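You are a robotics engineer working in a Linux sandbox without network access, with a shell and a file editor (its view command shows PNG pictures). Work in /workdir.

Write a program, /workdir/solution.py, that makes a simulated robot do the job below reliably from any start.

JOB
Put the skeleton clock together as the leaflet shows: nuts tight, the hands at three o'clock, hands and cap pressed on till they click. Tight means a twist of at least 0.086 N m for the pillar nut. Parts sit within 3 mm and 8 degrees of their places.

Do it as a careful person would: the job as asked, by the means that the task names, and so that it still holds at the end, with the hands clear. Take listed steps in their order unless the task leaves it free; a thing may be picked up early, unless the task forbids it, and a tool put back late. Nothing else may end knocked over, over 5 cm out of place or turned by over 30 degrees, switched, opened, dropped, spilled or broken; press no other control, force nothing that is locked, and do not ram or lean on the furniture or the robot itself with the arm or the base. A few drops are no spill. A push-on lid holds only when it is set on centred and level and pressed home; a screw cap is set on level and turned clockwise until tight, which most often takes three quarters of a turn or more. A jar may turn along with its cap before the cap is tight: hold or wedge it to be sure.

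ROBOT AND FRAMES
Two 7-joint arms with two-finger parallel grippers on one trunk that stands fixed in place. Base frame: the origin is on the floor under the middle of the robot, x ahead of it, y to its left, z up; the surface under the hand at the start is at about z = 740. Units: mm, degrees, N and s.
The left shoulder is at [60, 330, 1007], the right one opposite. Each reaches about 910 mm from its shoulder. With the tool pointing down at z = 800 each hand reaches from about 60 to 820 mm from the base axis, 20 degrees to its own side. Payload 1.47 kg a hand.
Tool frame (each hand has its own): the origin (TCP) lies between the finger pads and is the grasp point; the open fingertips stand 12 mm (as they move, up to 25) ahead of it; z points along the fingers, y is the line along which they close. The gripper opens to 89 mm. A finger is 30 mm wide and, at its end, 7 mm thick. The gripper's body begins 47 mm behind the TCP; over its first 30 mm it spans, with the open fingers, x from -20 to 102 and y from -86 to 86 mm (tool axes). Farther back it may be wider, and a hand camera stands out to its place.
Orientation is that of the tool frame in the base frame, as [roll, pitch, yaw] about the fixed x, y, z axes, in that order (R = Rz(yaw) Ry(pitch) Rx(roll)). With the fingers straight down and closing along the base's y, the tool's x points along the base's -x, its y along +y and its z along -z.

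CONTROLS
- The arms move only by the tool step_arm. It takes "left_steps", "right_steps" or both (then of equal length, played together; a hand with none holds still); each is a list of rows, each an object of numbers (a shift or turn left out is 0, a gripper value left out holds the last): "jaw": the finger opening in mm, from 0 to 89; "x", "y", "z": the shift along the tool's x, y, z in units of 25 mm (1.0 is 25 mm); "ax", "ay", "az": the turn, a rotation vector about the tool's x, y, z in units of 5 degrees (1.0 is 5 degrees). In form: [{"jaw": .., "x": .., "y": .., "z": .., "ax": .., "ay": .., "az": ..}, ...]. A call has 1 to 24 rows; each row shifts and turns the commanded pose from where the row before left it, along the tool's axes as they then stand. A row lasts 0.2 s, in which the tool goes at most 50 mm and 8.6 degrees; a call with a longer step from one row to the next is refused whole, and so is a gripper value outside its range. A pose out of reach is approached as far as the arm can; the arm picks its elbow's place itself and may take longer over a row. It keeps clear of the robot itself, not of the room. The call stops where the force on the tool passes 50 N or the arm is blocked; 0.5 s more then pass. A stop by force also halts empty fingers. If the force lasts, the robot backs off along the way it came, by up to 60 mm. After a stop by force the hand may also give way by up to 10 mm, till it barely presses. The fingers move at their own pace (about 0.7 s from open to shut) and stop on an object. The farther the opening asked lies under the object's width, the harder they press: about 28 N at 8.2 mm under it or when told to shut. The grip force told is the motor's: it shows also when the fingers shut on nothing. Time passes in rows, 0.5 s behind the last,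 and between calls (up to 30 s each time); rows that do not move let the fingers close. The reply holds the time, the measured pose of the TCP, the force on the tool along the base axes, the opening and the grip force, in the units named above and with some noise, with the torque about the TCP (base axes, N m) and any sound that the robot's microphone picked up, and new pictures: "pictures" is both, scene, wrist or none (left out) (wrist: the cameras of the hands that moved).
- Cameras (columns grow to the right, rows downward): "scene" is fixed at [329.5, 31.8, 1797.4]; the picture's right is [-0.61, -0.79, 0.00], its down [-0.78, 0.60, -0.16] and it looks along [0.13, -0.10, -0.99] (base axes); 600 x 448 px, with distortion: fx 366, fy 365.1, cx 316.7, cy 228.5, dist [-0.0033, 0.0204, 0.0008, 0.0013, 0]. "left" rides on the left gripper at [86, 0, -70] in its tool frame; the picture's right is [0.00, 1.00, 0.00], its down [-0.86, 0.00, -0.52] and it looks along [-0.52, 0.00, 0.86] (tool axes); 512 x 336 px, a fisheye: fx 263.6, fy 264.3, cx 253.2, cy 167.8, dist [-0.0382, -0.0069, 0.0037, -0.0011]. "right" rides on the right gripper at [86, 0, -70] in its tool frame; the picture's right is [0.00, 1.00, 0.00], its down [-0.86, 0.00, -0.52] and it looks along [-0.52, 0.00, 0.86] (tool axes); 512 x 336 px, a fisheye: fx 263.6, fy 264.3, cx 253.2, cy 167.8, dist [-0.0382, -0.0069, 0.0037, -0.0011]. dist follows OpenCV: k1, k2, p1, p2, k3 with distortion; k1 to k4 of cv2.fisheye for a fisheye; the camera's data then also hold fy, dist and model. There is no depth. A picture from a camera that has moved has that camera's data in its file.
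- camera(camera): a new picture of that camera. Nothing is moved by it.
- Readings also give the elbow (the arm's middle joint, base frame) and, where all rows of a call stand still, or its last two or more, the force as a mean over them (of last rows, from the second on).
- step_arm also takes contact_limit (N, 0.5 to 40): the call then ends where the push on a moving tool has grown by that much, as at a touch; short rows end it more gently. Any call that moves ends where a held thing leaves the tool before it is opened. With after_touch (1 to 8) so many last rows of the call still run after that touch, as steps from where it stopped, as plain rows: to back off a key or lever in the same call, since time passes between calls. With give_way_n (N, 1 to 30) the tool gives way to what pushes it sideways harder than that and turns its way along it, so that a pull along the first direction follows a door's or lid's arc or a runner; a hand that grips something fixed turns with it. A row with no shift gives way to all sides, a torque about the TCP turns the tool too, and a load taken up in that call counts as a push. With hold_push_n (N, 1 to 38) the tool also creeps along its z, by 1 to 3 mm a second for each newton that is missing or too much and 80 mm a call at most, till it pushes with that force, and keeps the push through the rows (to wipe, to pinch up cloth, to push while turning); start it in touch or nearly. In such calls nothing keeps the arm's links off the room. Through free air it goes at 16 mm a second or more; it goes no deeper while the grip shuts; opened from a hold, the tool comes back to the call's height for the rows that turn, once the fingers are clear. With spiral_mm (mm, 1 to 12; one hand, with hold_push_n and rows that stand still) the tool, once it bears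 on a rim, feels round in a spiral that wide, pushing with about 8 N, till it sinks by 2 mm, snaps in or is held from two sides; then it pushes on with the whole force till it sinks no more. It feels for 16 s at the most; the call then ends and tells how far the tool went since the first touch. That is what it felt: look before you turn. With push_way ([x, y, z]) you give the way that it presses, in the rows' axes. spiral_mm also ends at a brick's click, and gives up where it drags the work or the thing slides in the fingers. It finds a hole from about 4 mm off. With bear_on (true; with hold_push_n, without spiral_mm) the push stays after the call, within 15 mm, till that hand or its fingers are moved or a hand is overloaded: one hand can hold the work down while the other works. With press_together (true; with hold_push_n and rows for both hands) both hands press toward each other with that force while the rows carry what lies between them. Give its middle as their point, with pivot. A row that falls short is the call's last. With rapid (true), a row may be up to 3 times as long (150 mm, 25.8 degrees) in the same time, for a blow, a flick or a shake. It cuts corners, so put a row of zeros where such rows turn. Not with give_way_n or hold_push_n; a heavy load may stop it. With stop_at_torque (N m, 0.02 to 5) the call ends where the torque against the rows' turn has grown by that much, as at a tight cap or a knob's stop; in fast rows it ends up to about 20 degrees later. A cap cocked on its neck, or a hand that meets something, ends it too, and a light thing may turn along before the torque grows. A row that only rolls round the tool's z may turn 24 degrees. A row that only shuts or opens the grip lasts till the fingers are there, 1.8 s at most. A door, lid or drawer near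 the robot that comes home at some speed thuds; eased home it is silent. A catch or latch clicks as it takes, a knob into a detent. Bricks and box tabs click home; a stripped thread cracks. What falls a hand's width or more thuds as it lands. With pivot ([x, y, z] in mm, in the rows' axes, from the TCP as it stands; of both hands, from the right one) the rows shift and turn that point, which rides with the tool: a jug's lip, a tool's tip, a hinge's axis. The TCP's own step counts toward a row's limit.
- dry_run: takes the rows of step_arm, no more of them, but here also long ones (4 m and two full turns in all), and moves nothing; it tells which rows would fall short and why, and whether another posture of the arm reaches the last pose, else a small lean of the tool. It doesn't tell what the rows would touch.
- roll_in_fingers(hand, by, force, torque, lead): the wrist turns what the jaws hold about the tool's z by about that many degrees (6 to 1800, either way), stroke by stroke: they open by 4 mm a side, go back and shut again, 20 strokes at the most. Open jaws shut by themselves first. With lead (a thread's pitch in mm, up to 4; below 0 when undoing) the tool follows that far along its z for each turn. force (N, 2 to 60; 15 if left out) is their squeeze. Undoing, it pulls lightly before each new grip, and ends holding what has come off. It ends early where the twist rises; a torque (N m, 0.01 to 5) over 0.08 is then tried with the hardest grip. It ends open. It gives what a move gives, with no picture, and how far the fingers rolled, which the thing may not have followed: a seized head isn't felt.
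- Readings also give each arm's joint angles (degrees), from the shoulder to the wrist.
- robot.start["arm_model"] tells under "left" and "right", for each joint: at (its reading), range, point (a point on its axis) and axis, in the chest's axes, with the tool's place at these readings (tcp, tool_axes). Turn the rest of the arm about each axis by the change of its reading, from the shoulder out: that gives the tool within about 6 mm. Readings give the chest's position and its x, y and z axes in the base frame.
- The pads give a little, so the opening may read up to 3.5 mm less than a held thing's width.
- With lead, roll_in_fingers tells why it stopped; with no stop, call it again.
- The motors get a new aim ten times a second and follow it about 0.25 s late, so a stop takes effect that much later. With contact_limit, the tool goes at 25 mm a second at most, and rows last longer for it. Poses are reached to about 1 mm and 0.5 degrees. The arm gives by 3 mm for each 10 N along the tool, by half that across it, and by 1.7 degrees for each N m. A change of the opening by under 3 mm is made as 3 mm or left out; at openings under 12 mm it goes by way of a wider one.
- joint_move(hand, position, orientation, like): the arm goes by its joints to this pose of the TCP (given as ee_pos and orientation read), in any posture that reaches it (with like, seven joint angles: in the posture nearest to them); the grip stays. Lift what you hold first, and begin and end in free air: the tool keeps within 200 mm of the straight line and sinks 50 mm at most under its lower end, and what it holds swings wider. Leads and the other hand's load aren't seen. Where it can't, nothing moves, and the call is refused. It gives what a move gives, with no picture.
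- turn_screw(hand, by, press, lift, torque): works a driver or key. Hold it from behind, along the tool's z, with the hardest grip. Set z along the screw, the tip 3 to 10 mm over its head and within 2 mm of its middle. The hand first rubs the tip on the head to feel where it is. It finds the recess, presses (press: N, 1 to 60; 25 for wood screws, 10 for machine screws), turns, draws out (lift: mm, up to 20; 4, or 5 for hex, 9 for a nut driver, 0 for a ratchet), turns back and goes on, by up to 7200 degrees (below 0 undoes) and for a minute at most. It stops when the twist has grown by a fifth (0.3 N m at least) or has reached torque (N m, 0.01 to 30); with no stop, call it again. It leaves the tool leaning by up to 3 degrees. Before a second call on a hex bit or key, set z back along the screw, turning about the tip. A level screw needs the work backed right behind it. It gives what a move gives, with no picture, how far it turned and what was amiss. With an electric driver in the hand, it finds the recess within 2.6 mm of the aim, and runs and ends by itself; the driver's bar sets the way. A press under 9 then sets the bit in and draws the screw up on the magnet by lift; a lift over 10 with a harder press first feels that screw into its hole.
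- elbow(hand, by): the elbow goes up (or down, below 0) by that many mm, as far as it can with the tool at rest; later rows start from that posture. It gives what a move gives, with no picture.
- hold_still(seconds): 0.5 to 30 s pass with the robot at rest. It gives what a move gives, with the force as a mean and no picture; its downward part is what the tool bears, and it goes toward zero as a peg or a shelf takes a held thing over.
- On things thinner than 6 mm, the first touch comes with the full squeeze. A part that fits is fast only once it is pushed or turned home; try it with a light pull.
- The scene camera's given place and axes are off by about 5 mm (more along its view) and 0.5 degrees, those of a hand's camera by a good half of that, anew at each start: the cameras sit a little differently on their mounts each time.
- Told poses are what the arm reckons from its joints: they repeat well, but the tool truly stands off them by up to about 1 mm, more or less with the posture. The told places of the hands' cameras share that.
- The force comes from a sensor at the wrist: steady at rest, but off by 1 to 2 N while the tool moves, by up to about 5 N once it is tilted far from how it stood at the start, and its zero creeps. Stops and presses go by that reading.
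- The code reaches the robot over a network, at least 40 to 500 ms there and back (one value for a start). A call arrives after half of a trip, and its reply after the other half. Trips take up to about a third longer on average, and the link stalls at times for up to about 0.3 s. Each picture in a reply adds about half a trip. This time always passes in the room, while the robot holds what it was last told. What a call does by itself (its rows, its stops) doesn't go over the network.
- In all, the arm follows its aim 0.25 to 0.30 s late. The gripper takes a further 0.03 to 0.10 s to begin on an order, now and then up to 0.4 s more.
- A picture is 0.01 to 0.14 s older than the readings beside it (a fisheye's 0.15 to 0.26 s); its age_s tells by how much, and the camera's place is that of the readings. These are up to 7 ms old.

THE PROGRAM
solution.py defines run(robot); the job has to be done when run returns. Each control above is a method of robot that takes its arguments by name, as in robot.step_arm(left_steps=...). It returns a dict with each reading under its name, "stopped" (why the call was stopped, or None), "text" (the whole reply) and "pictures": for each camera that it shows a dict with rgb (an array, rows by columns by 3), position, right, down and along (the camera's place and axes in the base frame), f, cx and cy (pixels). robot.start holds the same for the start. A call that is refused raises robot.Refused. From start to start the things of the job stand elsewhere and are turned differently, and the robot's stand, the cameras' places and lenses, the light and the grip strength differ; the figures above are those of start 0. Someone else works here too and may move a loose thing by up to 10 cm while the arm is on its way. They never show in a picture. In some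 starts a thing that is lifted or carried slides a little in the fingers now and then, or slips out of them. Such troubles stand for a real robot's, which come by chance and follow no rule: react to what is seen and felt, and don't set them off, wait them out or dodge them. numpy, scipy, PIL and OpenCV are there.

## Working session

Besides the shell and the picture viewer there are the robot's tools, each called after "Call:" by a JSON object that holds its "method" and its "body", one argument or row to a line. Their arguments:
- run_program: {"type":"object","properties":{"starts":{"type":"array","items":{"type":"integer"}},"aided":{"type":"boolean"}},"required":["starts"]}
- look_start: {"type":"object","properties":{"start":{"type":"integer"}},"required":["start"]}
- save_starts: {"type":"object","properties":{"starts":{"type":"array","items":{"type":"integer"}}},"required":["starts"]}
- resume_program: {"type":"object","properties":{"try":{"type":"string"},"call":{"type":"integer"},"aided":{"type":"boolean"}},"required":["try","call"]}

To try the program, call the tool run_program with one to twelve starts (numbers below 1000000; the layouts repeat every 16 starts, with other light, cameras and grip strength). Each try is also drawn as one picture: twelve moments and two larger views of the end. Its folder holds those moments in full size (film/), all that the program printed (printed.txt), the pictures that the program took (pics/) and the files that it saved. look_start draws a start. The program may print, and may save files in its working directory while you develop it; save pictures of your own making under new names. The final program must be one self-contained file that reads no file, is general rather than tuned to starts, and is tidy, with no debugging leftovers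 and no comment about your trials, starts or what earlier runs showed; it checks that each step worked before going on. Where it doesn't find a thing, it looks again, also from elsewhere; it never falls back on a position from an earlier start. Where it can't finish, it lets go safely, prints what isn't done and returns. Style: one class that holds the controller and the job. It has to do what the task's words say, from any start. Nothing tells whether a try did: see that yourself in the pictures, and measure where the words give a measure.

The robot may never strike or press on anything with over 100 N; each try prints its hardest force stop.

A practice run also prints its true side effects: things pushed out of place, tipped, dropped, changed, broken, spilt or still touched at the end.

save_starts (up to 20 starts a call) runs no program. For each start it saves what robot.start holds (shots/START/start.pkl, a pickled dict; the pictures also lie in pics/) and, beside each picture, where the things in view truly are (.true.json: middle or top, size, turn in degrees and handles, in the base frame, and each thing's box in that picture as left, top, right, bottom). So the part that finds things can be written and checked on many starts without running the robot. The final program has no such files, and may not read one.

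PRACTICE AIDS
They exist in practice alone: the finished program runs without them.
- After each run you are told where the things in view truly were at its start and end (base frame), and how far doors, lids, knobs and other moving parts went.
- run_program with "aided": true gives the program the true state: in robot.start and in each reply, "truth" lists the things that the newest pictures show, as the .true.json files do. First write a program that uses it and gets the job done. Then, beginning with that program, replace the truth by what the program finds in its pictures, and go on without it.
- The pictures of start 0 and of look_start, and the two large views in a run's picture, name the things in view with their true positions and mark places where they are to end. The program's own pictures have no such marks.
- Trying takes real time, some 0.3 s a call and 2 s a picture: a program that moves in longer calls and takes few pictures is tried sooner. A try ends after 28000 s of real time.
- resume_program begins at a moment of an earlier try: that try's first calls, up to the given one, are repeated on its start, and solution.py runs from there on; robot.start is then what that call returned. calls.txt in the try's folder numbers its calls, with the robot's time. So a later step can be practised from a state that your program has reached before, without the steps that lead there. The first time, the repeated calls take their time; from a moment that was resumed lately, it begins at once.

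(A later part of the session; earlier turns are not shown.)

```bash
cd /workdir; cat src/f_search.py
```

```text
# ---------------------------------------------------------------- searching

EDGE_WAYS = 8
TILTS = (14, 28, 43, 57, 73, 90, 107, 123, 137, 155, 180)
TRACE, CHANCE, FAINT, PLAIN, SURE = .24, .3, .34, .42, .56          # shares of a thing's edges that are found


def merit_of(result):
    return (result.share - CHANCE) * math.sqrt(result.length)


def chart(view, centre, half, pitch, others=()):
    """The view redrawn from above on the level plane through `centre`; rows run along x, columns along y."""
    x, y = (np.arange(-round(size / pitch), round(size / pitch) + 1) * pitch for size in half)
    grid = centre + x[:, None, None] * X + y[:, None] * Y
    coarse = cv2.resize(grid, None, fx=.25, fy=.25)
    seen = in_sight(view, coarse.reshape(-1, 3), others).reshape(coarse.shape[:2]).astype(np.float32)
    source = cv2.GaussianBlur(view.image, (0, 0), pitch / 2.5) if pitch > 1.5 else view.image
    return Record(image=cv2.remap(source, project(view, grid).astype(np.float32), None, cv2.INTER_LINEAR),
                  seen=cv2.resize(seen, grid.shape[1::-1]) > .9, eye=view.pose[:3, 3], grid=grid, pitch=pitch)


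def overview(views, centre, half, pitch, others=()):
    """One chart blended from many views, each counting most right under its camera."""
    if not views:
        raise RuntimeError('the place could not be looked at')
    total, weights = 0., 0.
    for view in views:
        part = chart(view, centre, half, pitch, others)
        weight = part.seen * cv2.blur(part.seen * 1., (9, 9)) ** 4 * (np.linalg.norm(part.grid - part.eye, axis=2) / 200) ** -20
        total, weights = total + part.image * weight[..., None], weights + weight
    return Record(image=(total / (weights[..., None] + 1e-30)).astype(np.float32), seen=weights > 0,
                  eye=centre + 1e5 * Z, grid=part.grid, pitch=pitch)


def slopes(image):
    return [cv2.Sobel(image, -1, 1 - axis, axis) / 8 for axis in (1, 0)]


def evidence(sheet):
    """Per direction of its normal: how much likelier than chance an edge runs through each cell of the chart."""
    along_x, along_y = slopes(sheet.image)
    steep = np.array([np.linalg.norm(cos * along_x + sin * along_y, axis=2)
                      for cos, sin in (polar(1, 180 * k / EDGE_WAYS) for k in range(EDGE_WAYS))])
    strength = np.maximum(steep - .7 * np.roll(steep, EDGE_WAYS // 2, 0), 0) ** 2
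    return ((strength / (strength + .1 ** 2) - CHANCE) * sheet.seen).astype(np.float32)


def sweep(shape, poses, sheets, reach, count, lifts=(0,), apart=7, keyed=True):
    """Slides each pose over the charts by up to `reach` cells, also lifted; gives the likeliest few."""
    size = np.multiply(reach, 2) + 1
    scores, totals = np.zeros((len(poses), len(lifts), *size), np.float32), np.ones(len(poses))
    for sheet in sheets:
        if not hasattr(sheet, 'evidence'):
            sheet.evidence = evidence(sheet)
        corner, eye = sheet.grid[0, 0], sheet.eye
        sight = carry(poses[0], shape.middle) - eye
        offsets = np.rint(np.outer(lifts, sight[:2] / -sight[2]) / sheet.pitch).clip(-8, 8).astype(int)
        least = offsets.min(0)
        windows = np.lib.stride_tricks.sliding_window_view(sheet.evidence, size + offsets.max(0) - least, (1, 2))
        points, tangents, lengths = outline(shape, np.einsum('nji,nj->ni', poses[:, :3, :3], eye - poses[:, :3, 3]))
        rays = points @ poses[:, :3, :3].transpose(0, 2, 1) + poses[:, None, :3, 3] - eye
        tangents = tangents @ poses[:, :3, :3].transpose(0, 2, 1)
        tangents = tangents - rays * tangents[..., 2:] / rays[..., 2:]
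        cells = (eye - corner + rays * (corner[2] - eye[2]) / rays[..., 2:])[..., :2] / sheet.pitch
        cells = np.rint(cells).astype(int) - reach + least
        ways = np.rint(np.arctan2(-tangents[..., 0], tangents[..., 1]) / math.pi * EDGE_WAYS).astype(int) % EDGE_WAYS
        lengths = lengths * np.linalg.norm(tangents, axis=2) * ((cells >= 0) & (cells < windows.shape[1:3])).all(2)
        for score, way, cell, length in zip(scores, ways, cells, lengths.astype(np.float32)):
            used = length > 0
            found = np.tensordot(length[used], windows[way[used], cell[used, 0], cell[used, 1]], 1)
            score += [found[i:i + size[0], j:j + size[1]] for i, j in offsets - least]
        totals += lengths.sum(1)
    best = scores.reshape(len(poses), -1).max(1) / np.sqrt(totals)
    guesses, left = [], best.copy()
    while len(guesses) < count and left.max() > -np.inf:
        index = left.argmax()
        cosines = (poses[:, :3, :3] * poses[index, :3, :3]).sum(1)
        left[(cosines.min(1) if keyed else cosines[:, 2]) > polar(1, apart)[0]] = -np.inf
        lift, *cell = np.unravel_index(scores[index].argmax(), scores[index].shape)
        guesses.append(Record(pose=shift(*(np.subtract(cell, reach) * sheets[0].pitch), lifts[lift]) @ poses[index],
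                              score=best[index]))
    return guesses


def views_of(views, point, count, others=()):
    """The nearest views that show the point."""
    around = point + np.array([[0, 0, 0], [15, 0, 0], [-15, 0, 0], [0, 15, 0], [0, -15, 0]])
    shown = [view for view in views if in_sight(view, around, others).sum() > 3]
    return sorted(shown, key=lambda view: np.linalg.norm(view.pose[:3, 3] - point))[:count]


def rest_on(things, shape, pose):
    """The pose, lowered or raised a little until the shape rests on the table or on one of the things."""
    points = carry(pose, shape.cloud)
    ground = np.full(len(points), TABLE)
    for thing in things:
        apart = np.linalg.norm((middle_of(thing) - points.mean(0))[:2])
        if tilt_of(thing.pose) < 12 and apart < thing.shape.extent + shape.extent:
            tops, broad = thing.shape.high + thing.pose[2, 3], thing.shape.radii[:, 0] > 3
            under = (off_plan(thing.shape, carry(inverse(thing.pose), points)) < -1) & broad & (tops < points[:, 2:] + 6)
            ground = np.maximum(ground, (under * tops).max(1))
    return shift(z=(ground - points[:, 2]).max()) @ pose


def thing_of(name, shape, pose):
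    return Record(name=name, shape=shape, pose=pose, share=1., length=0.)


def find_large(name, shape, height, yaws, sheet, views, others, spread=STANDING, count=4):
    """The best fit of a large flat thing anywhere on the overview, which then no longer shows it."""
    centre = sheet.grid.mean((0, 1)) * (1, 1, 0) + height * Z
    poses = np.array([shift(*centre) @ turn(Z, yaw) @ shift(*shape.middle * (-1, -1, 0)) for yaw in yaws])
    reach = np.array(sheet.seen.shape) // 2 - int(shape.extent * .9 / sheet.pitch)
    fits = [fit(shape, guess.pose, views_of(views, carry(guess.pose, shape.middle), 5), spread, others, WIDE_SPANS)
            for guess in sweep(shape, poses, [sheet], reach, count)]
    best = max(fits, key=merit_of)
    best.name, best.shape = name, shape
    covered = off_plan(shape, carry(inverse(best.pose), sheet.grid.reshape(-1, 3))).min(1) < 5
    covered = covered.reshape(sheet.seen.shape)
    sheet.seen, sheet.evidence = sheet.seen & ~covered, sheet.evidence * ~covered
    return best


def turned_clock(clock, views, others):
    """The clock's pose, out of the eight that its outline allows."""
    views = views_of(views, clock.pose[:3, 3], 5)
    return max((fit(clock.shape, clock.pose @ turn(Z, yaw), views, STANDING, others, (4, 3, 2, 1.4))
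                for yaw in range(0, 360, 45)), key=merit_of).pose


def turned_dial(pose, views):
    """The dial's pose, turned to where its three holes show as dark dots."""
    yaws = np.arange(0, 360, .5)
    dots = np.array([carry(pose @ turn(Z, yaw), [(*at, 8.2) for at in DIAL_POSTS]) for yaw in yaws]).reshape(-1, 3)
    samples = dots[:, None] + np.vstack([np.zeros(3), 4.5 * ring_of(4.5, 3)[0]]) @ pose[:3, :3].T
    depths, counts = np.zeros(len(dots)), np.zeros(len(dots))
    for view in views:
        levels = cv2.remap(view.image, project(view, samples).astype(np.float32), None, cv2.INTER_LINEAR).mean(2)
        seen = in_sight(view, dots)
        depths, counts = depths + seen * (levels[:, 1:].min(1) - levels[:, 0]), counts + seen
    return pose @ turn(Z, yaws[(depths / (counts + .01)).reshape(-1, 3).sum(1).argmax()])


def paleness(image):
    colours = np.exp(image / LOG_GAIN) - LOG_FLOOR
    return colours.min(-1) / (colours.max(-1) + 25)


def find_leaflet(views):
    """The leaflet, as the sloping band that is palest against what lies before and beside it."""
    ys, slope, best = np.arange(-600, 601, 5), turn(Y, -LEAFLET_SLOPE), (-np.inf,)
    across = np.r_[-np.ones(8) / 16, np.ones(87) / 87, -np.ones(8) / 16]
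    for x in range(600, 1050, 5):
        points = np.vstack([[(x - 5, y, TABLE) for y in ys],
                            carry(shift(x, 0, TABLE) @ slope, [(up, y, 0) for up in (3, 8, 30, 60, 90) for y in ys])])
        total, count = np.zeros(len(points)), 1e-3
        for view in views:
            if -60 < x - view.pose[0, 3] < 270:
                seen = in_sight(view, points)
                image = cv2.remap(view.image, project(view, points[None]).astype(np.float32), None, cv2.INTER_LINEAR)
                total, count = total + np.where(seen, paleness(image[0]), 0), count + seen
        before, *bands = np.reshape(total / count, (-1, len(ys)))
        scores = (np.convolve(np.mean(bands, 0), across, 'same')
                  + np.convolve(np.mean(bands[:2], 0) - before, np.maximum(across, 0), 'same'))
        best = max(best, (scores.max(), x, ys[scores.argmax()]))
    guess = shift(*best[1:], TABLE) @ slope
    result = fit(LEAFLET, guess, views_of(views, guess[:3, 3], 8), np.r_[5, 6, .2, .002, .002, .04], (), WIDE_SPANS)
    return thing_of('leaflet', LEAFLET, result.pose)


def busy_spots(views, centre, half, things):
    """Places on the level through `centre` where edges of several directions meet, the busiest first."""
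    sheet = overview(views, centre, half, 2, things)
    clear = cv2.erode(sheet.seen.astype(np.uint8), np.ones((5, 5)))[..., None]
    along_x, along_y = (slope * clear for slope in slopes(sheet.image))
    xx, yy, xy = (cv2.GaussianBlur((a * b).sum(2), (0, 0), 3)
                  for a, b in ((along_x, along_x), (along_y, along_y), (along_x, along_y)))
    busy = np.sqrt(np.maximum((xx + yy) / 2 - np.hypot((xx - yy) / 2, xy), 0))
    peaks = (busy == cv2.dilate(busy, np.ones((9, 9)))) & (busy > .05)
    return list(sheet.grid[peaks][np.argsort(-busy[peaks])])


def changed_spots(before, after, centre, half):
    """Places on the level through `centre` where two views from one place differ, each with how much they do."""
    old, new = (chart(view, centre, half, 2) for view in (before, after))
    image, box = new.image - cv2.blur(new.image - old.image, (35, 35)), np.ones((3, 3))
    excess = np.maximum(image - cv2.dilate(old.image, box), cv2.erode(old.image, box) - image).clip(0)
    seen = cv2.erode((old.seen & new.seen).astype(np.uint8), np.ones((7, 7)))
    amount = cv2.GaussianBlur(np.linalg.norm(excess, axis=2) * seen, (0, 0), 3)
    peaks = (amount == cv2.dilate(amount, np.ones((21, 21)))) & (amount > max(.01, .15 * amount.max()))
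    return list(zip(new.grid[peaks], amount[peaks]))


def attitudes(name, tipped):
    """The ways in which a small part may stand, or else lie, each centred near the middle of its bore."""
    shape = SHAPES[name]
    headings = np.linspace(0, 360, int(np.clip(1.5 * shape.extent, 16, 60)), endpoint=False)
    if not tipped:
        ways = [(yaw, 0, 0) for yaw in (headings if name in KEYED else [0])]
    elif name in HANDS:
        ways = [(yaw, tilt, spin - HANDS[name]) for yaw in headings for tilt in (30, 60, 90, 120, 180) for spin in (90, -90)]
    else:
        tilts = {'centre cap': (30, 90, 180), NUT: TILTS[:6]}.get(name, TILTS)
        ways = [(yaw, tilt, spin) for yaw in headings[::1 + (name in KEYED)] for tilt in tilts
                for spin in (range(0, 360, 45) if name in KEYED else [0])]
    poses = np.tile(np.eye(4), (len(ways), 1, 1))
    poses[:, :3, :3] = Rotation.from_euler('ZYZ', ways, degrees=True).as_matrix()
    poses[:, :3, 3] = -poses[:, :3, :3] @ (shape.middle * (.4, .4, 1))
    return poses


def share_of(shape, pose, views, others):
    """The share of the shape's edges that the views show, each view being allowed a little slack."""
    singles = [fit(shape, pose, [view], VIEW_SLACK, others, (1.4, 1)) for view in views]
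    return sum(single.share * single.length for single in singles) / (sum(single.length for single in singles) + 1e-9)


def turned_over(nut):
    """The other pose that a nut may have, since its two faces look alike."""
    return nut.pose @ shift(z=nut.shape.high.max()) @ turn(X, 180)


def settle(name, guess, views, others, tipped):
    """Fits a loose part. Its share drops for what is unlikely: lying, standing on its head, resting on nothing."""
    shape = SHAPES[name]
    result = fit(shape, guess, views, TIPPED if tipped else STANDING, others)
    pose = result.pose
    if tipped and tilt_of(pose) < 9 and name in SMALL:
        return settle(name, rest_on(others, shape, upright(pose)), views, others, False)
    sunk = TABLE - carry(pose, shape.cloud)[:, 2].min()
    if tipped and sunk > 1.2:
        pose = fit(shape, shift(z=sunk - .8) @ pose, views, RESTING, others, (2, 1.4, 1)).pose
    share = share_of(shape, pose, views, others)
    if name in HANDS:
        share = min(share, share_of(HUB, pose, views, others) + (-.08 if tipped else .05))
    share -= .03 * max(abs(rest_on(others, shape, pose)[2, 3] - pose[2, 3]) - 3, 0)
    share -= .03 * (tilt_of(pose) > 9) + .05 * (tilt_of(pose) > 150)
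    return Record(name=name, shape=shape, pose=pose, share=share, length=result.length)


def either_face(pointer, views, others):
    """The pose of a clock hand that lies flat: face up, or face down on its hub and its tip, whichever shows better."""
    shape, blade, face_up = pointer.shape, np.r_[polar(1, HANDS[pointer.name]), 0], tilt_of(pointer.pose) < 90
    slope = turn(np.cross(Z, blade), math.degrees(7.1 / (shape.length.max() - 6.7)))
    over = shift(z=4.3) @ slope @ turn(blade, 180) @ shift(z=-4.3)
    other = fit(shape, rest_on(others, shape, pointer.pose @ (over if face_up else inverse(over))), views, RESTING, others)
    return max((pointer.pose, other.pose), key=lambda pose: share_of(shape, pose, views, others))


def settle_large(part, views, others):
    """Fits the plate or the dial near where it is thought to be, and rests it on what lies under it."""
    views = views_of(views, middle_of(part), 5)
    result = fit(part.shape, part.pose, views, LOOSE, others, WIDE_SPANS)
    pose = upright(result.pose) if tilt_of(result.pose) < 2.5 else result.pose
    if part.name == 'enamel dial':
        pose = turned_dial(pose, views)
    rested = rest_on(others, part.shape, pose)
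    pose = rested if gap(rested, pose)[0] < 4 else pose
    return Record(name=part.name, shape=part.shape, pose=pose, share=result.share, length=result.length)


def guesses_at(spot, names, views, others, tipped, count):
    """Rough poses of the named parts near the spot, standing or else tipped."""
    views, guesses = views_of(views, spot, 4, others), []
    sheets = [chart(view, spot, (100, 100), 1.25, others) for view in views]
    ground = max(rest_on(others, HUB, shift(*spot))[2, 3], spot[2] - 10)
    for name in names if views else ():
        shape, poses = SHAPES[name], attitudes(name, tipped)
        poses[:, :2, 3] += spot[:2]
        poses[:, 2, 3] = ground - (poses[:, 2, :3] @ shape.cloud.T).min(1)
        lifts = (0, 4, 8) if ground < TABLE + 4 else (4, 0, -4, -8)
        for guess in sweep(shape, poses, sheets, (15, 15), count, lifts, 15, name in KEYED):
            guesses.append(Record(name=name, score=guess.score, views=views,
                                  pose=guess.pose if tipped else rest_on(others, shape, guess.pose)))
    return guesses


def identify(names, spots, views, others, tipped):
    """Fits of the named parts from their likeliest rough poses at the spots."""
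    guesses = [guess for spot in spots for guess in guesses_at(spot, names, views, others, tipped, 5 if tipped else 1)]
    tried = {name: [] for name in names}
    for guess in sorted(guesses, key=lambda guess: -guess.score):
        earlier = tried[guess.name]
        if len(earlier) < (12 if tipped else 7) and not any(np.less(gap(guess.pose, pose), (3, 10)).all() for pose in earlier):
            earlier.append(guess.pose)
            yield settle(guess.name, guess.pose, guess.views, others, tipped)


def overlap(one, other, margin):
    """The share of one thing that lies within the other, grown by the margin."""
    return (distance_to(other.shape, carry(inverse(other.pose) @ one.pose, one.shape.cloud)) < margin).mean()


def clash(part, other):
    """Whether the part would take up the same room as the other thing."""
    if other.name == 'leaflet':
        _, aside, ahead = carry(inverse(other.pose), middle_of(part))
        return abs(aside) < 235 and ahead < 4
    if other.name == 'clock':
        return overlap(part, other, -.8) > .1
    return other.name in SMALL and max(overlap(part, other, 1.5), overlap(other, part, 1.5)) > .2


def covers(thing, spot, margin):
    return np.linalg.norm(carry(thing.pose, thing.shape.cloud)[:, :2] - spot[:2], axis=1).min() < margin


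def search(names, spots, views, others, barred, faint, earlier=None):
    """Those of the named parts that are found at the spots; `barred` holds finds that have proved false.

    An earlier find is put to the test against all other ways of standing and lying."""
    wanted, found = list(names), []
    fits = [settle(earlier.name, earlier.pose, views, others, tilt_of(earlier.pose) > 9)] if earlier else []
    for tipped in (False, True):
        fits += identify(sorted(set(wanted)), spots, views, others + found, tipped)
        for result in sorted(fits, key=merit_of, reverse=True):
            good = result.share > faint if tipped else not earlier and (result.share > SURE or merit_of(result) > 6)
            rivals = found + others + [false for false in barred if false.name == result.name]
            if good and result.name in wanted and not any(clash(result, rival) for rival in rivals):
                found.append(result)
                wanted.remove(result.name)
        spots = [spot for spot in spots if wanted and not any(covers(part, spot, 9) for part in found)]
    return found
```

```bash
cd /workdir; export OMP_NUM_THREADS=1; cat src/e_vision.py; cat dev/ed.py; cat dev/sum.sh
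```

```text
# ---------------------------------------------------------------- pictures

LOG_GAIN, LOG_FLOOR = 1.9, 58.
SPANS, WIDE_SPANS = (3, 2, 1.4, 1, 1), (6, 4, 3, 2, 1.4, 1)          # pixels, round by round
LOOSE = np.r_[30, 30, 30, .5, .5, .5]          # spreads of a pose, mm and radians
STANDING = np.r_[30, 30, .2, .002, .002, .5]
TIPPED = np.r_[10, 10, 5, .3, .3, .3]
RESTING = np.r_[3, 3, .1, .02, .02, .1]
LEANING = np.r_[2, 2, .2, .002, .002, .01]
ON_PIN = np.r_[.7, .7, 2, .01, .01, .3]
IN_HAND = np.r_[.9, .7, .4, .01, .03, .025]
VIEW_SLACK = np.r_[.5, .5, .5, .001, .001, .001]
ARM_NOISE = np.r_[.2, .2, .2, .001, .001, .001]
MOUNT_NOISE = np.r_[3, 3, 3, .01, .01, .01]


def middle_of(thing):
    return carry(thing.pose, thing.shape.middle)


def contrast_of(rgb):
    """The picture in logarithms, so that an edge counts the same in shade and in glare."""
    return LOG_GAIN * np.log(cv2.GaussianBlur(rgb.astype(np.float32), (0, 0), .6) + LOG_FLOOR)


def view_from(picture, tool, jaw, mount):
    """A picture with its lens and pose; `mount` corrects the camera's told place."""
    axes = np.c_[picture['right'], picture['down'], picture['along']]
    told = frame(picture['position'], Rotation.from_matrix(axes).as_matrix())
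    return Record(image=contrast_of(picture['rgb']), told=told,
                  pose=told @ mount, tool=tool, jaw=jaw, lens=picture['dist'],
                  focus=np.array([picture['f'], picture['fy']]), centre=np.array([picture['cx'], picture['cy']]))


def project(view, points):
    local = (points - view.pose[:3, 3]) @ view.pose[:3, :3]
    radius = np.hypot(local[..., 0], local[..., 1]) + 1e-9
    angle = np.minimum(np.arctan2(radius, local[..., 2]), 1.4)
    bent = angle * np.polyval(np.r_[view.lens[::-1], 1], angle ** 2)
    return view.centre + view.focus * local[..., :2] * (bent / radius)[..., None]


def in_sight(view, points, others=(), margin=.1):
    """Which points lie in the picture, hidden neither by the camera's own hand nor by the other things."""
    pixels, size, eye = project(view, points), np.array(view.image.shape[1::-1]), view.pose[:3, 3]
    seen = ((pixels > 4) & (pixels < size - 5)).all(1) & (np.linalg.norm(pixels - view.centre, axis=1) < 250)
    into, boxes = inverse(view.tool), hand_boxes(view.jaw)[:9] + np.array([[-1, 0, -1], [1, 0, .5]])
    seen[seen] = ~behind_boxes(boxes, carry(into, points[seen]), carry(into, eye))
    rays = unit(points - eye)
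    for other in others:
        aside = np.linalg.norm(np.cross(rays, middle_of(other) - eye), axis=1)
        near, into = seen & (aside < other.shape.extent + margin), inverse(other.pose)
        if near.any():
            seen[near] = ~behind_shape(other.shape, carry(into, points[near]), carry(into, eye), margin)
    return seen


def expected_edges(view, shape, pose, others=()):
    """The shape's edges that the view should show: points, pixels, normals in the picture, lengths in pixels."""
    eye = view.pose[:3, 3]
    (points,), tangents, (lengths,) = outline(shape, carry(inverse(pose), [eye]))
    points, tangents = carry(pose, points), tangents @ pose[:3, :3].T
    seen = lengths > 0
    seen[seen] = in_sight(view, points[seen], others)
    points, tangents, lengths = points[seen], tangents[seen], lengths[seen]
    pixels = project(view, points)
    along = (project(view, points + .1 * tangents) - pixels) * 10
    return points, pixels, unit(along)[:, ::-1] * (-1, 1), lengths * np.linalg.norm(along, axis=1)


def nearest_edges(view, pixels, normals, span):
    """Per sample: the offset along its normal to the likeliest edge within a few spans, and a trust from 0 to 1."""
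    steps = np.arange(-int(5 * span + 2), int(5 * span + 2) + 1) / 2
    lines = pixels[:, None] + normals[:, None] * steps[:, None]
    aside = normals[:, None, ::-1] * (-1.2, 1.2)
    strips = [cv2.remap(view.image, (lines + k * aside).astype(np.float32), None, cv2.INTER_LINEAR) for k in (-1, 0, 1)]
    profile = sum(strips) / 3
    slope = np.linalg.norm(profile[:, 2:] - profile[:, :-2], axis=2)
    cross = np.linalg.norm(strips[2] - strips[0], axis=2)[:, 1:-1] / 2.4
    before, here, after, steps = slope[:, :-2], slope[:, 1:-1], slope[:, 2:], steps[2:-2]
    merit = (here >= before) * (here > after) * np.minimum(here, .6) * np.exp(-(steps / span) ** 2 / 2)
    best = np.arange(len(pixels)), merit.argmax(1)
    bend = np.minimum(before[best] - 2 * here[best] + after[best], -1e-6)
    offset = steps[best[1]] + np.clip((before[best] - after[best]) / bend / 4, -.25, .25)
    strength = np.maximum(here[best] - .7 * cross[:, 1:-1][best], 0) * (merit[best] > 0)
    return offset, strength ** 2 / (strength ** 2 + .1 ** 2) / (1 + (offset / span / 1.3) ** 2) ** 2


def edge_equations(view, shape, pose, span, others):
    """Normal equations for a nudge of the pose toward one view's edges, and the edge length found and expected."""
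    points, pixels, normals, lengths = expected_edges(view, shape, pose, others)
    if len(points) < 4:
        return np.zeros((6, 6)), np.zeros(6), 0., 0.
    offset, trust = nearest_edges(view, pixels, normals, span)
    moves = np.stack([((project(view, points + .1 * axis) - pixels) * normals).sum(1) * 10 for axis in (X, Y, Z)], 1)
    moves = np.c_[moves, np.cross(points - pose[:3, 3], moves)]
    weight = trust * np.minimum(lengths / 5, 1) / (.3 + .3 * span) ** 2
    matrix, vector = moves.T @ (moves * weight[:, None]), moves.T @ (offset * weight)
    slack = np.eye(6) + matrix * ARM_NOISE ** 2
    return np.linalg.solve(slack, matrix), np.linalg.solve(slack, vector), trust @ lengths, lengths.sum()


def fit(shape, guess, views, spread, others=(), spans=SPANS, axes=np.eye(3), start=None):
    """Refines a pose on the views' edges. `spread` tells how far off the guess may be, along the given axes.

    The result holds the pose, the edge length expected in pixels and the share of it that was found."""
    axes = np.kron(np.eye(2), axes)
    prior, pose = axes @ np.diag(1 / spread ** 2) @ axes.T, guess if start is None else start
    for span in spans:
        matrix, vector, found, length = np.zeros((6, 6)), np.zeros(6), 0., 0.
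        for view in views:
            terms = edge_equations(view, shape, pose, span, others)
            matrix, vector, found, length = matrix + terms[0], vector + terms[1], found + terms[2], length + terms[3]
        pose = nudged(pose, np.linalg.solve(matrix + prior, vector - prior @ twist_between(guess, pose)))
    return Record(pose=pose, length=length, share=found / (length + 1e-9),
                  doubt=np.sqrt(np.diag(np.linalg.inv(matrix + prior))))


def calibrate(things, views, mount, spans):
    """Fits a camera's mount together with the poses of standing things; sets the views' poses."""
    poses, count = [thing.pose for thing in things], 6 * len(things)
    prior = np.diag(1 / np.r_[np.tile(STANDING * (1, 1, 3, 1, 1, 1), len(things)), MOUNT_NOISE] ** 2)
    for span in spans:
        moved = [twist_between(thing.pose, pose) for thing, pose in zip(things, poses)]
        matrix, vector = prior.copy(), -prior @ np.concatenate(moved + [twist_between(np.eye(4), mount)])
        for view in views:
            view.pose = view.told @ mount
            for index, (thing, pose) in enumerate(zip(things, poses)):
                sight = pose[:3, 3] - view.pose[:3, 3]
                if np.linalg.norm(sight) < 360:
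                    ride = np.block([[np.eye(3), np.cross(sight, np.eye(3))], [np.zeros((3, 3)), np.eye(3)]])
                    both = np.c_[np.eye(6, count, 6 * index), -ride @ np.kron(np.eye(2), view.told[:3, :3])]
                    own_matrix, own_vector, *_ = edge_equations(view, thing.shape, pose, span, ())
                    matrix, vector = matrix + both.T @ own_matrix @ both, vector + both.T @ own_vector
        *changes, last = np.linalg.solve(matrix, vector).reshape(-1, 6)
        poses, mount = [nudged(pose, change) for pose, change in zip(poses, changes)], nudged(mount, last)
    for view in views:
        view.pose = view.told @ mount
    return poses, mount
def sub(f,a,b):
    f=f if '/' in f else __import__('glob').glob(f'/workdir/src/{f}_*.py')[0]
    s=open(f).read(); assert s.count(a)==1,(f,a,s.count(a)); open(f,'w').write(s.replace(a,b))
def method(name,new,f='/workdir/src/h_job.py',ind='    '):
    import re
    s=open(f).read();m=re.search(rf'^{ind}def {name}\(.*?(?=^{ind}def |^{ind}# ---|^def |^@|\Z)',s,re.S|re.M);assert m,name
    tail='\n' if ind else '\n\n'
    open(f,'w').write(s[:m.start()]+(new.strip('\n')+'\n'+tail if new.strip() else '')+s[m.end():])
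def func(f,name,new): method(name,new,__import__('glob').glob(f'/workdir/src/{f}_*.py')[0],'')
#!/bin/sh
# sum.sh NNN : setbacks and ends of a batch
cd /workdir/runs; for d in $1_start*; do echo "# $d"; awk '/^== /{n=$2" "$3" "$4} /^!! /{print "  ",n,":",substr($0,4,150)} /^Traceback/{print "   CRASH"} /^end/{print "  ",$0}' $d/log.txt; done
```

```bash
cd /workdir; cat dev/hooks.py
```

```text
# ---- dev hooks
import builtins,pickle,time,traceback,os,sys
np.set_printoptions(precision=1,suppress=True,linewidth=220)
LOG=open('log.txt','w');DEV=Record(calls=0,shots=[],truth={},me=None,depth=0)
def log(*a): builtins.print(*a,file=LOG,flush=True)
def print(*a):
    log('!!',*a)
    if not str(a[0]).startswith('Setback'): builtins.print(*a)
def ps(T): return f"{T[:3,3].round(1)} y{heading(T[:,0] if not 9<tilt_of(T)<171 else T[:,2]):.1f} t{tilt_of(T):.1f}"
def desc(p):
    if not p: return str(p)
    s=f"{p.name} {ps(p.pose)} s{getattr(p,'share',0):.2f}"
    T=[t for t in DEV.truth.get(p.name,[])]
    if T:
        t=min(T,key=lambda t:np.linalg.norm(middle_of(p)-t['centre']));s+=f" (err {(middle_of(p)-t['centre']).round(0)} y{t['yaw']} t{t['tilt']})"
    return s
def hook(name,before=None,after=None):
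    old=getattr(Clockmaker,name)
    def new(s,*a,**k):
        if before: before(s,*a,**k)
        r=old(s,*a,**k)
        if after: after(s,r,*a,**k)
        return r
    setattr(Clockmaker,name,new)
def F(s): return np.array(s.state[s.hand+'_wrist_force'])
def stamp(s): return f"[c{DEV.calls} t{s.state['clock']:.0f} cpu{time.process_time():.0f}]"
def _order(s,r,control,**k):
    DEV.calls+=1
    if s.state.get('truth'):
        for n in {t['name'] for t in s.state['truth']}: DEV.truth[n]=[t for t in s.state['truth'] if t['name']==n]
    if s.state.get('heard'): log('    heard',s.state['heard'])
    if r and 'as much as' not in r: log('    stop',stamp(s),r[:150],F(s))
    if control=='roll_in_fingers': log('    rolled',s.state.get('fingers rolled'),s.state.get('strokes'),ps(s.tool()),s.state[s.hand+'_moment'])
    if 'hold_push_n' in k: log('    push',k['hold_push_n'],ps(s.tool()),F(s))
hook('order',after=_order)
def _look(s,v):
    p=dict(s.state['pictures'][s.hand]);T=s.tool();ok,jpg=cv2.imencode('.png',p.pop('rgb'));p.update(png=jpg,tcp=T[:3,3],R=T[:3,:3],jaw=s.jaw(),hand=s.hand,call=DEV.calls,tag=sys._getframe(2).f_code.co_name,truth=s.state.get('truth'),mount=s.mounts[s.hand])
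    v.call=DEV.calls
    with open('shots.pkl','ab') as f: pickle.dump(p,f)
hook('look',after=_look)
def save(s):
    d={k:v for k,v in vars(s).items() if k not in('robot','state','placed','outlook')};d['clock']=Record(**{**vars(s.clock),'shape':None}) if s.clock else None
    for k in('parts','barred'): d[k]=[Record(**{**vars(p),'shape':None}) for p in d[k]]
    d['fixtures']={n:Record(**{**vars(p),'shape':None}) for n,p in d['fixtures'].items()}
    with open('states.pkl','ab') as f: pickle.dump((DEV.calls,d),f)
def restore(s,path,call):
    s.ready=True
    f=open(path,'rb')
    while True:
        c,d=pickle.load(f)
        if c==call: break
    vars(s).update(d);DEV.calls=call;S={**SHAPES,'peg board':PEG_BOARD,'rack':RACK,'leaflet':LEAFLET,'clock':CLOCK}
    for p in s.things()+s.barred: p.shape=S[p.name]
    s.steps_left=STEPS[len(STEPS)-len(s.steps_left):]
    for st in STEPS[:len(STEPS)-len(s.steps_left)]: s.clock.shape=joined(s.clock.shape,SHAPES[st.name],st.seat[:3,3])
hook('locate',before=lambda s,n:(save(s),log('==',n.name,stamp(s))))
hook('examine',before=lambda s,p:(save(s),log('  examine',desc(p))),after=lambda s,r,p:log('   ->',s.hand,desc(r),stamp(s),J(s)))
hook('calibrate_camera',after=lambda s,r,v:log('calib',s.hand,s.mounts[s.hand][:3,3],np.degrees(rotvec(s.mounts[s.hand][:3,:3])).round(2).tolist(),ps(s.clock.pose),stamp(s)))
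hook('take_stock',after=lambda s,r,v:log('stock',stamp(s),*['\n     '+desc(p) for p in s.things()],'\n     missing',s.missing()))
hook('grasp',before=lambda s,t,p:log('  grasp',t.name,p.hand,'w',p.grip.width,'jaw',p.jaw,f"tilt {180-tilt_of(t.pose@p.grip.pose):.0f} roll {roll_of(p.hand,t.pose@p.grip.pose):.0f} cost {getattr(p,'cost',0):.1f}"),after=lambda s,r,t,p:log('   held',s.jaw(),twist_between(r,s.tool())[:3],F(s)))
hook('free_place',after=lambda s,r:log('  place',ps(r@s.load.pose),f'tool tilt {180-tilt_of(r):.0f} roll {roll_of(s.hand,r):.0f}'))
hook('slide_down',after=lambda s,r,t,l,f:log(f'    slide to {l:.1f}: {r:.1f}',twist_between(t,s.tool())[:2],F(s)))
hook('finish',after=lambda s,r,st:log('  DONE',desc(s.placed.part),stamp(s)))
hook('confirm',after=lambda s,r,st:log(f'    confirm c{DEV.calls} skew {r:.1f}',twist_between(s.seat_of(st),s.placed.part.pose)[:3]))
def _cc(s,r,v,o): log('    clock',ps(s.clock.pose),f'{s.clock.share:.2f}',[(t['centre'][:2],t['yaw']) for t in DEV.truth.get('clock back',[])])
hook('check_clock',after=_cc)
hook('shove',after=lambda s,r,g:log('    shove',ps(s.tool()),F(s),s.jaw()))
class Abort(Exception): pass
LIMIT=Record(setbacks=9,time=3800)
def _abort(s,*a,**k):
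    if open('log.txt').read().count('!! Setback')>LIMIT.setbacks or s.state['clock']>LIMIT.time: raise Abort()
hook('place',before=_abort);hook('hunt',before=_abort);hook('finish',before=_abort)
def J(s):
    a=unit(np.cross(Z,carry(s.tool(),-WRIST_BACK*Z)-SHOULDER[s.hand]));e=np.array(s.state[s.hand+'_elbow'])
    return f"J{np.round(s.state[s.hand+'_joint angles']).astype(int).tolist()} side {(e-SHOULDER[s.hand])@a:.0f} ez {e[2]:.0f}"
hook('move_by_joints',before=lambda s,g,l:log('    joints',sys._getframe(2).f_code.co_name,stamp(s),J(s)))
hook('find_clock',after=lambda s,r:log('  clock',ps(s.clock.pose),round(s.clock.share,2),stamp(s)))
hook('recover',before=lambda s:log('  recover',stamp(s),ps(s.tool()),s.jaw(),J(s),[l for l in s.state['text'].split('\n') if not l.startswith(('left_','right_','chest','clock','truth'))]))
_fit=fit
def fit(shape,guess,views,*a,**k):
    r=_fit(shape,guess,views,*a,**k);who=sys._getframe(1).f_code.co_name
    if who in('grasp','line_up','check_clock','confirm','draw_clock_near'):
        d=twist_between(guess,r.pose);log(f'    {who} c{DEV.calls}',d[:3],np.degrees(d[3:]),f's{r.share:.2f} L{r.length:.0f}')
    return r
_cs=changed_spots
def changed_spots(*a):
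    r=_cs(*a);log('  changes',f'c{a[0].call}/c{a[1].call}',[(p[:2].round().tolist(),round(float(m),3)) for p,m in sorted(r,key=lambda x:-x[1])[:6]]);return r
hook('trace',after=lambda s,r,n:log('  traced',[desc(p) for p in s.known(n)],stamp(s),[(t['centre'],t['tilt']) for t in DEV.truth.get(n,[])]))
hook('look_out',after=lambda s,r:log('    lookout',stamp(s),J(s)))
RESUME=None
def run(robot):
    s=Clockmaker(robot)
    if RESUME: restore(s,f'/workdir/runs/{RESUME[0]}/states.pkl',RESUME[1]);s.get_ready=lambda:None
    try: s.assemble()
    except Abort: builtins.print('aborted at',s.steps_left[0].name)
    except Exception: log(traceback.format_exc());builtins.print(traceback.format_exc()[-400:])
    log('end',stamp(s));builtins.print(stamp(s),'setbacks',open('log.txt').read().count('!! Setback'))
```

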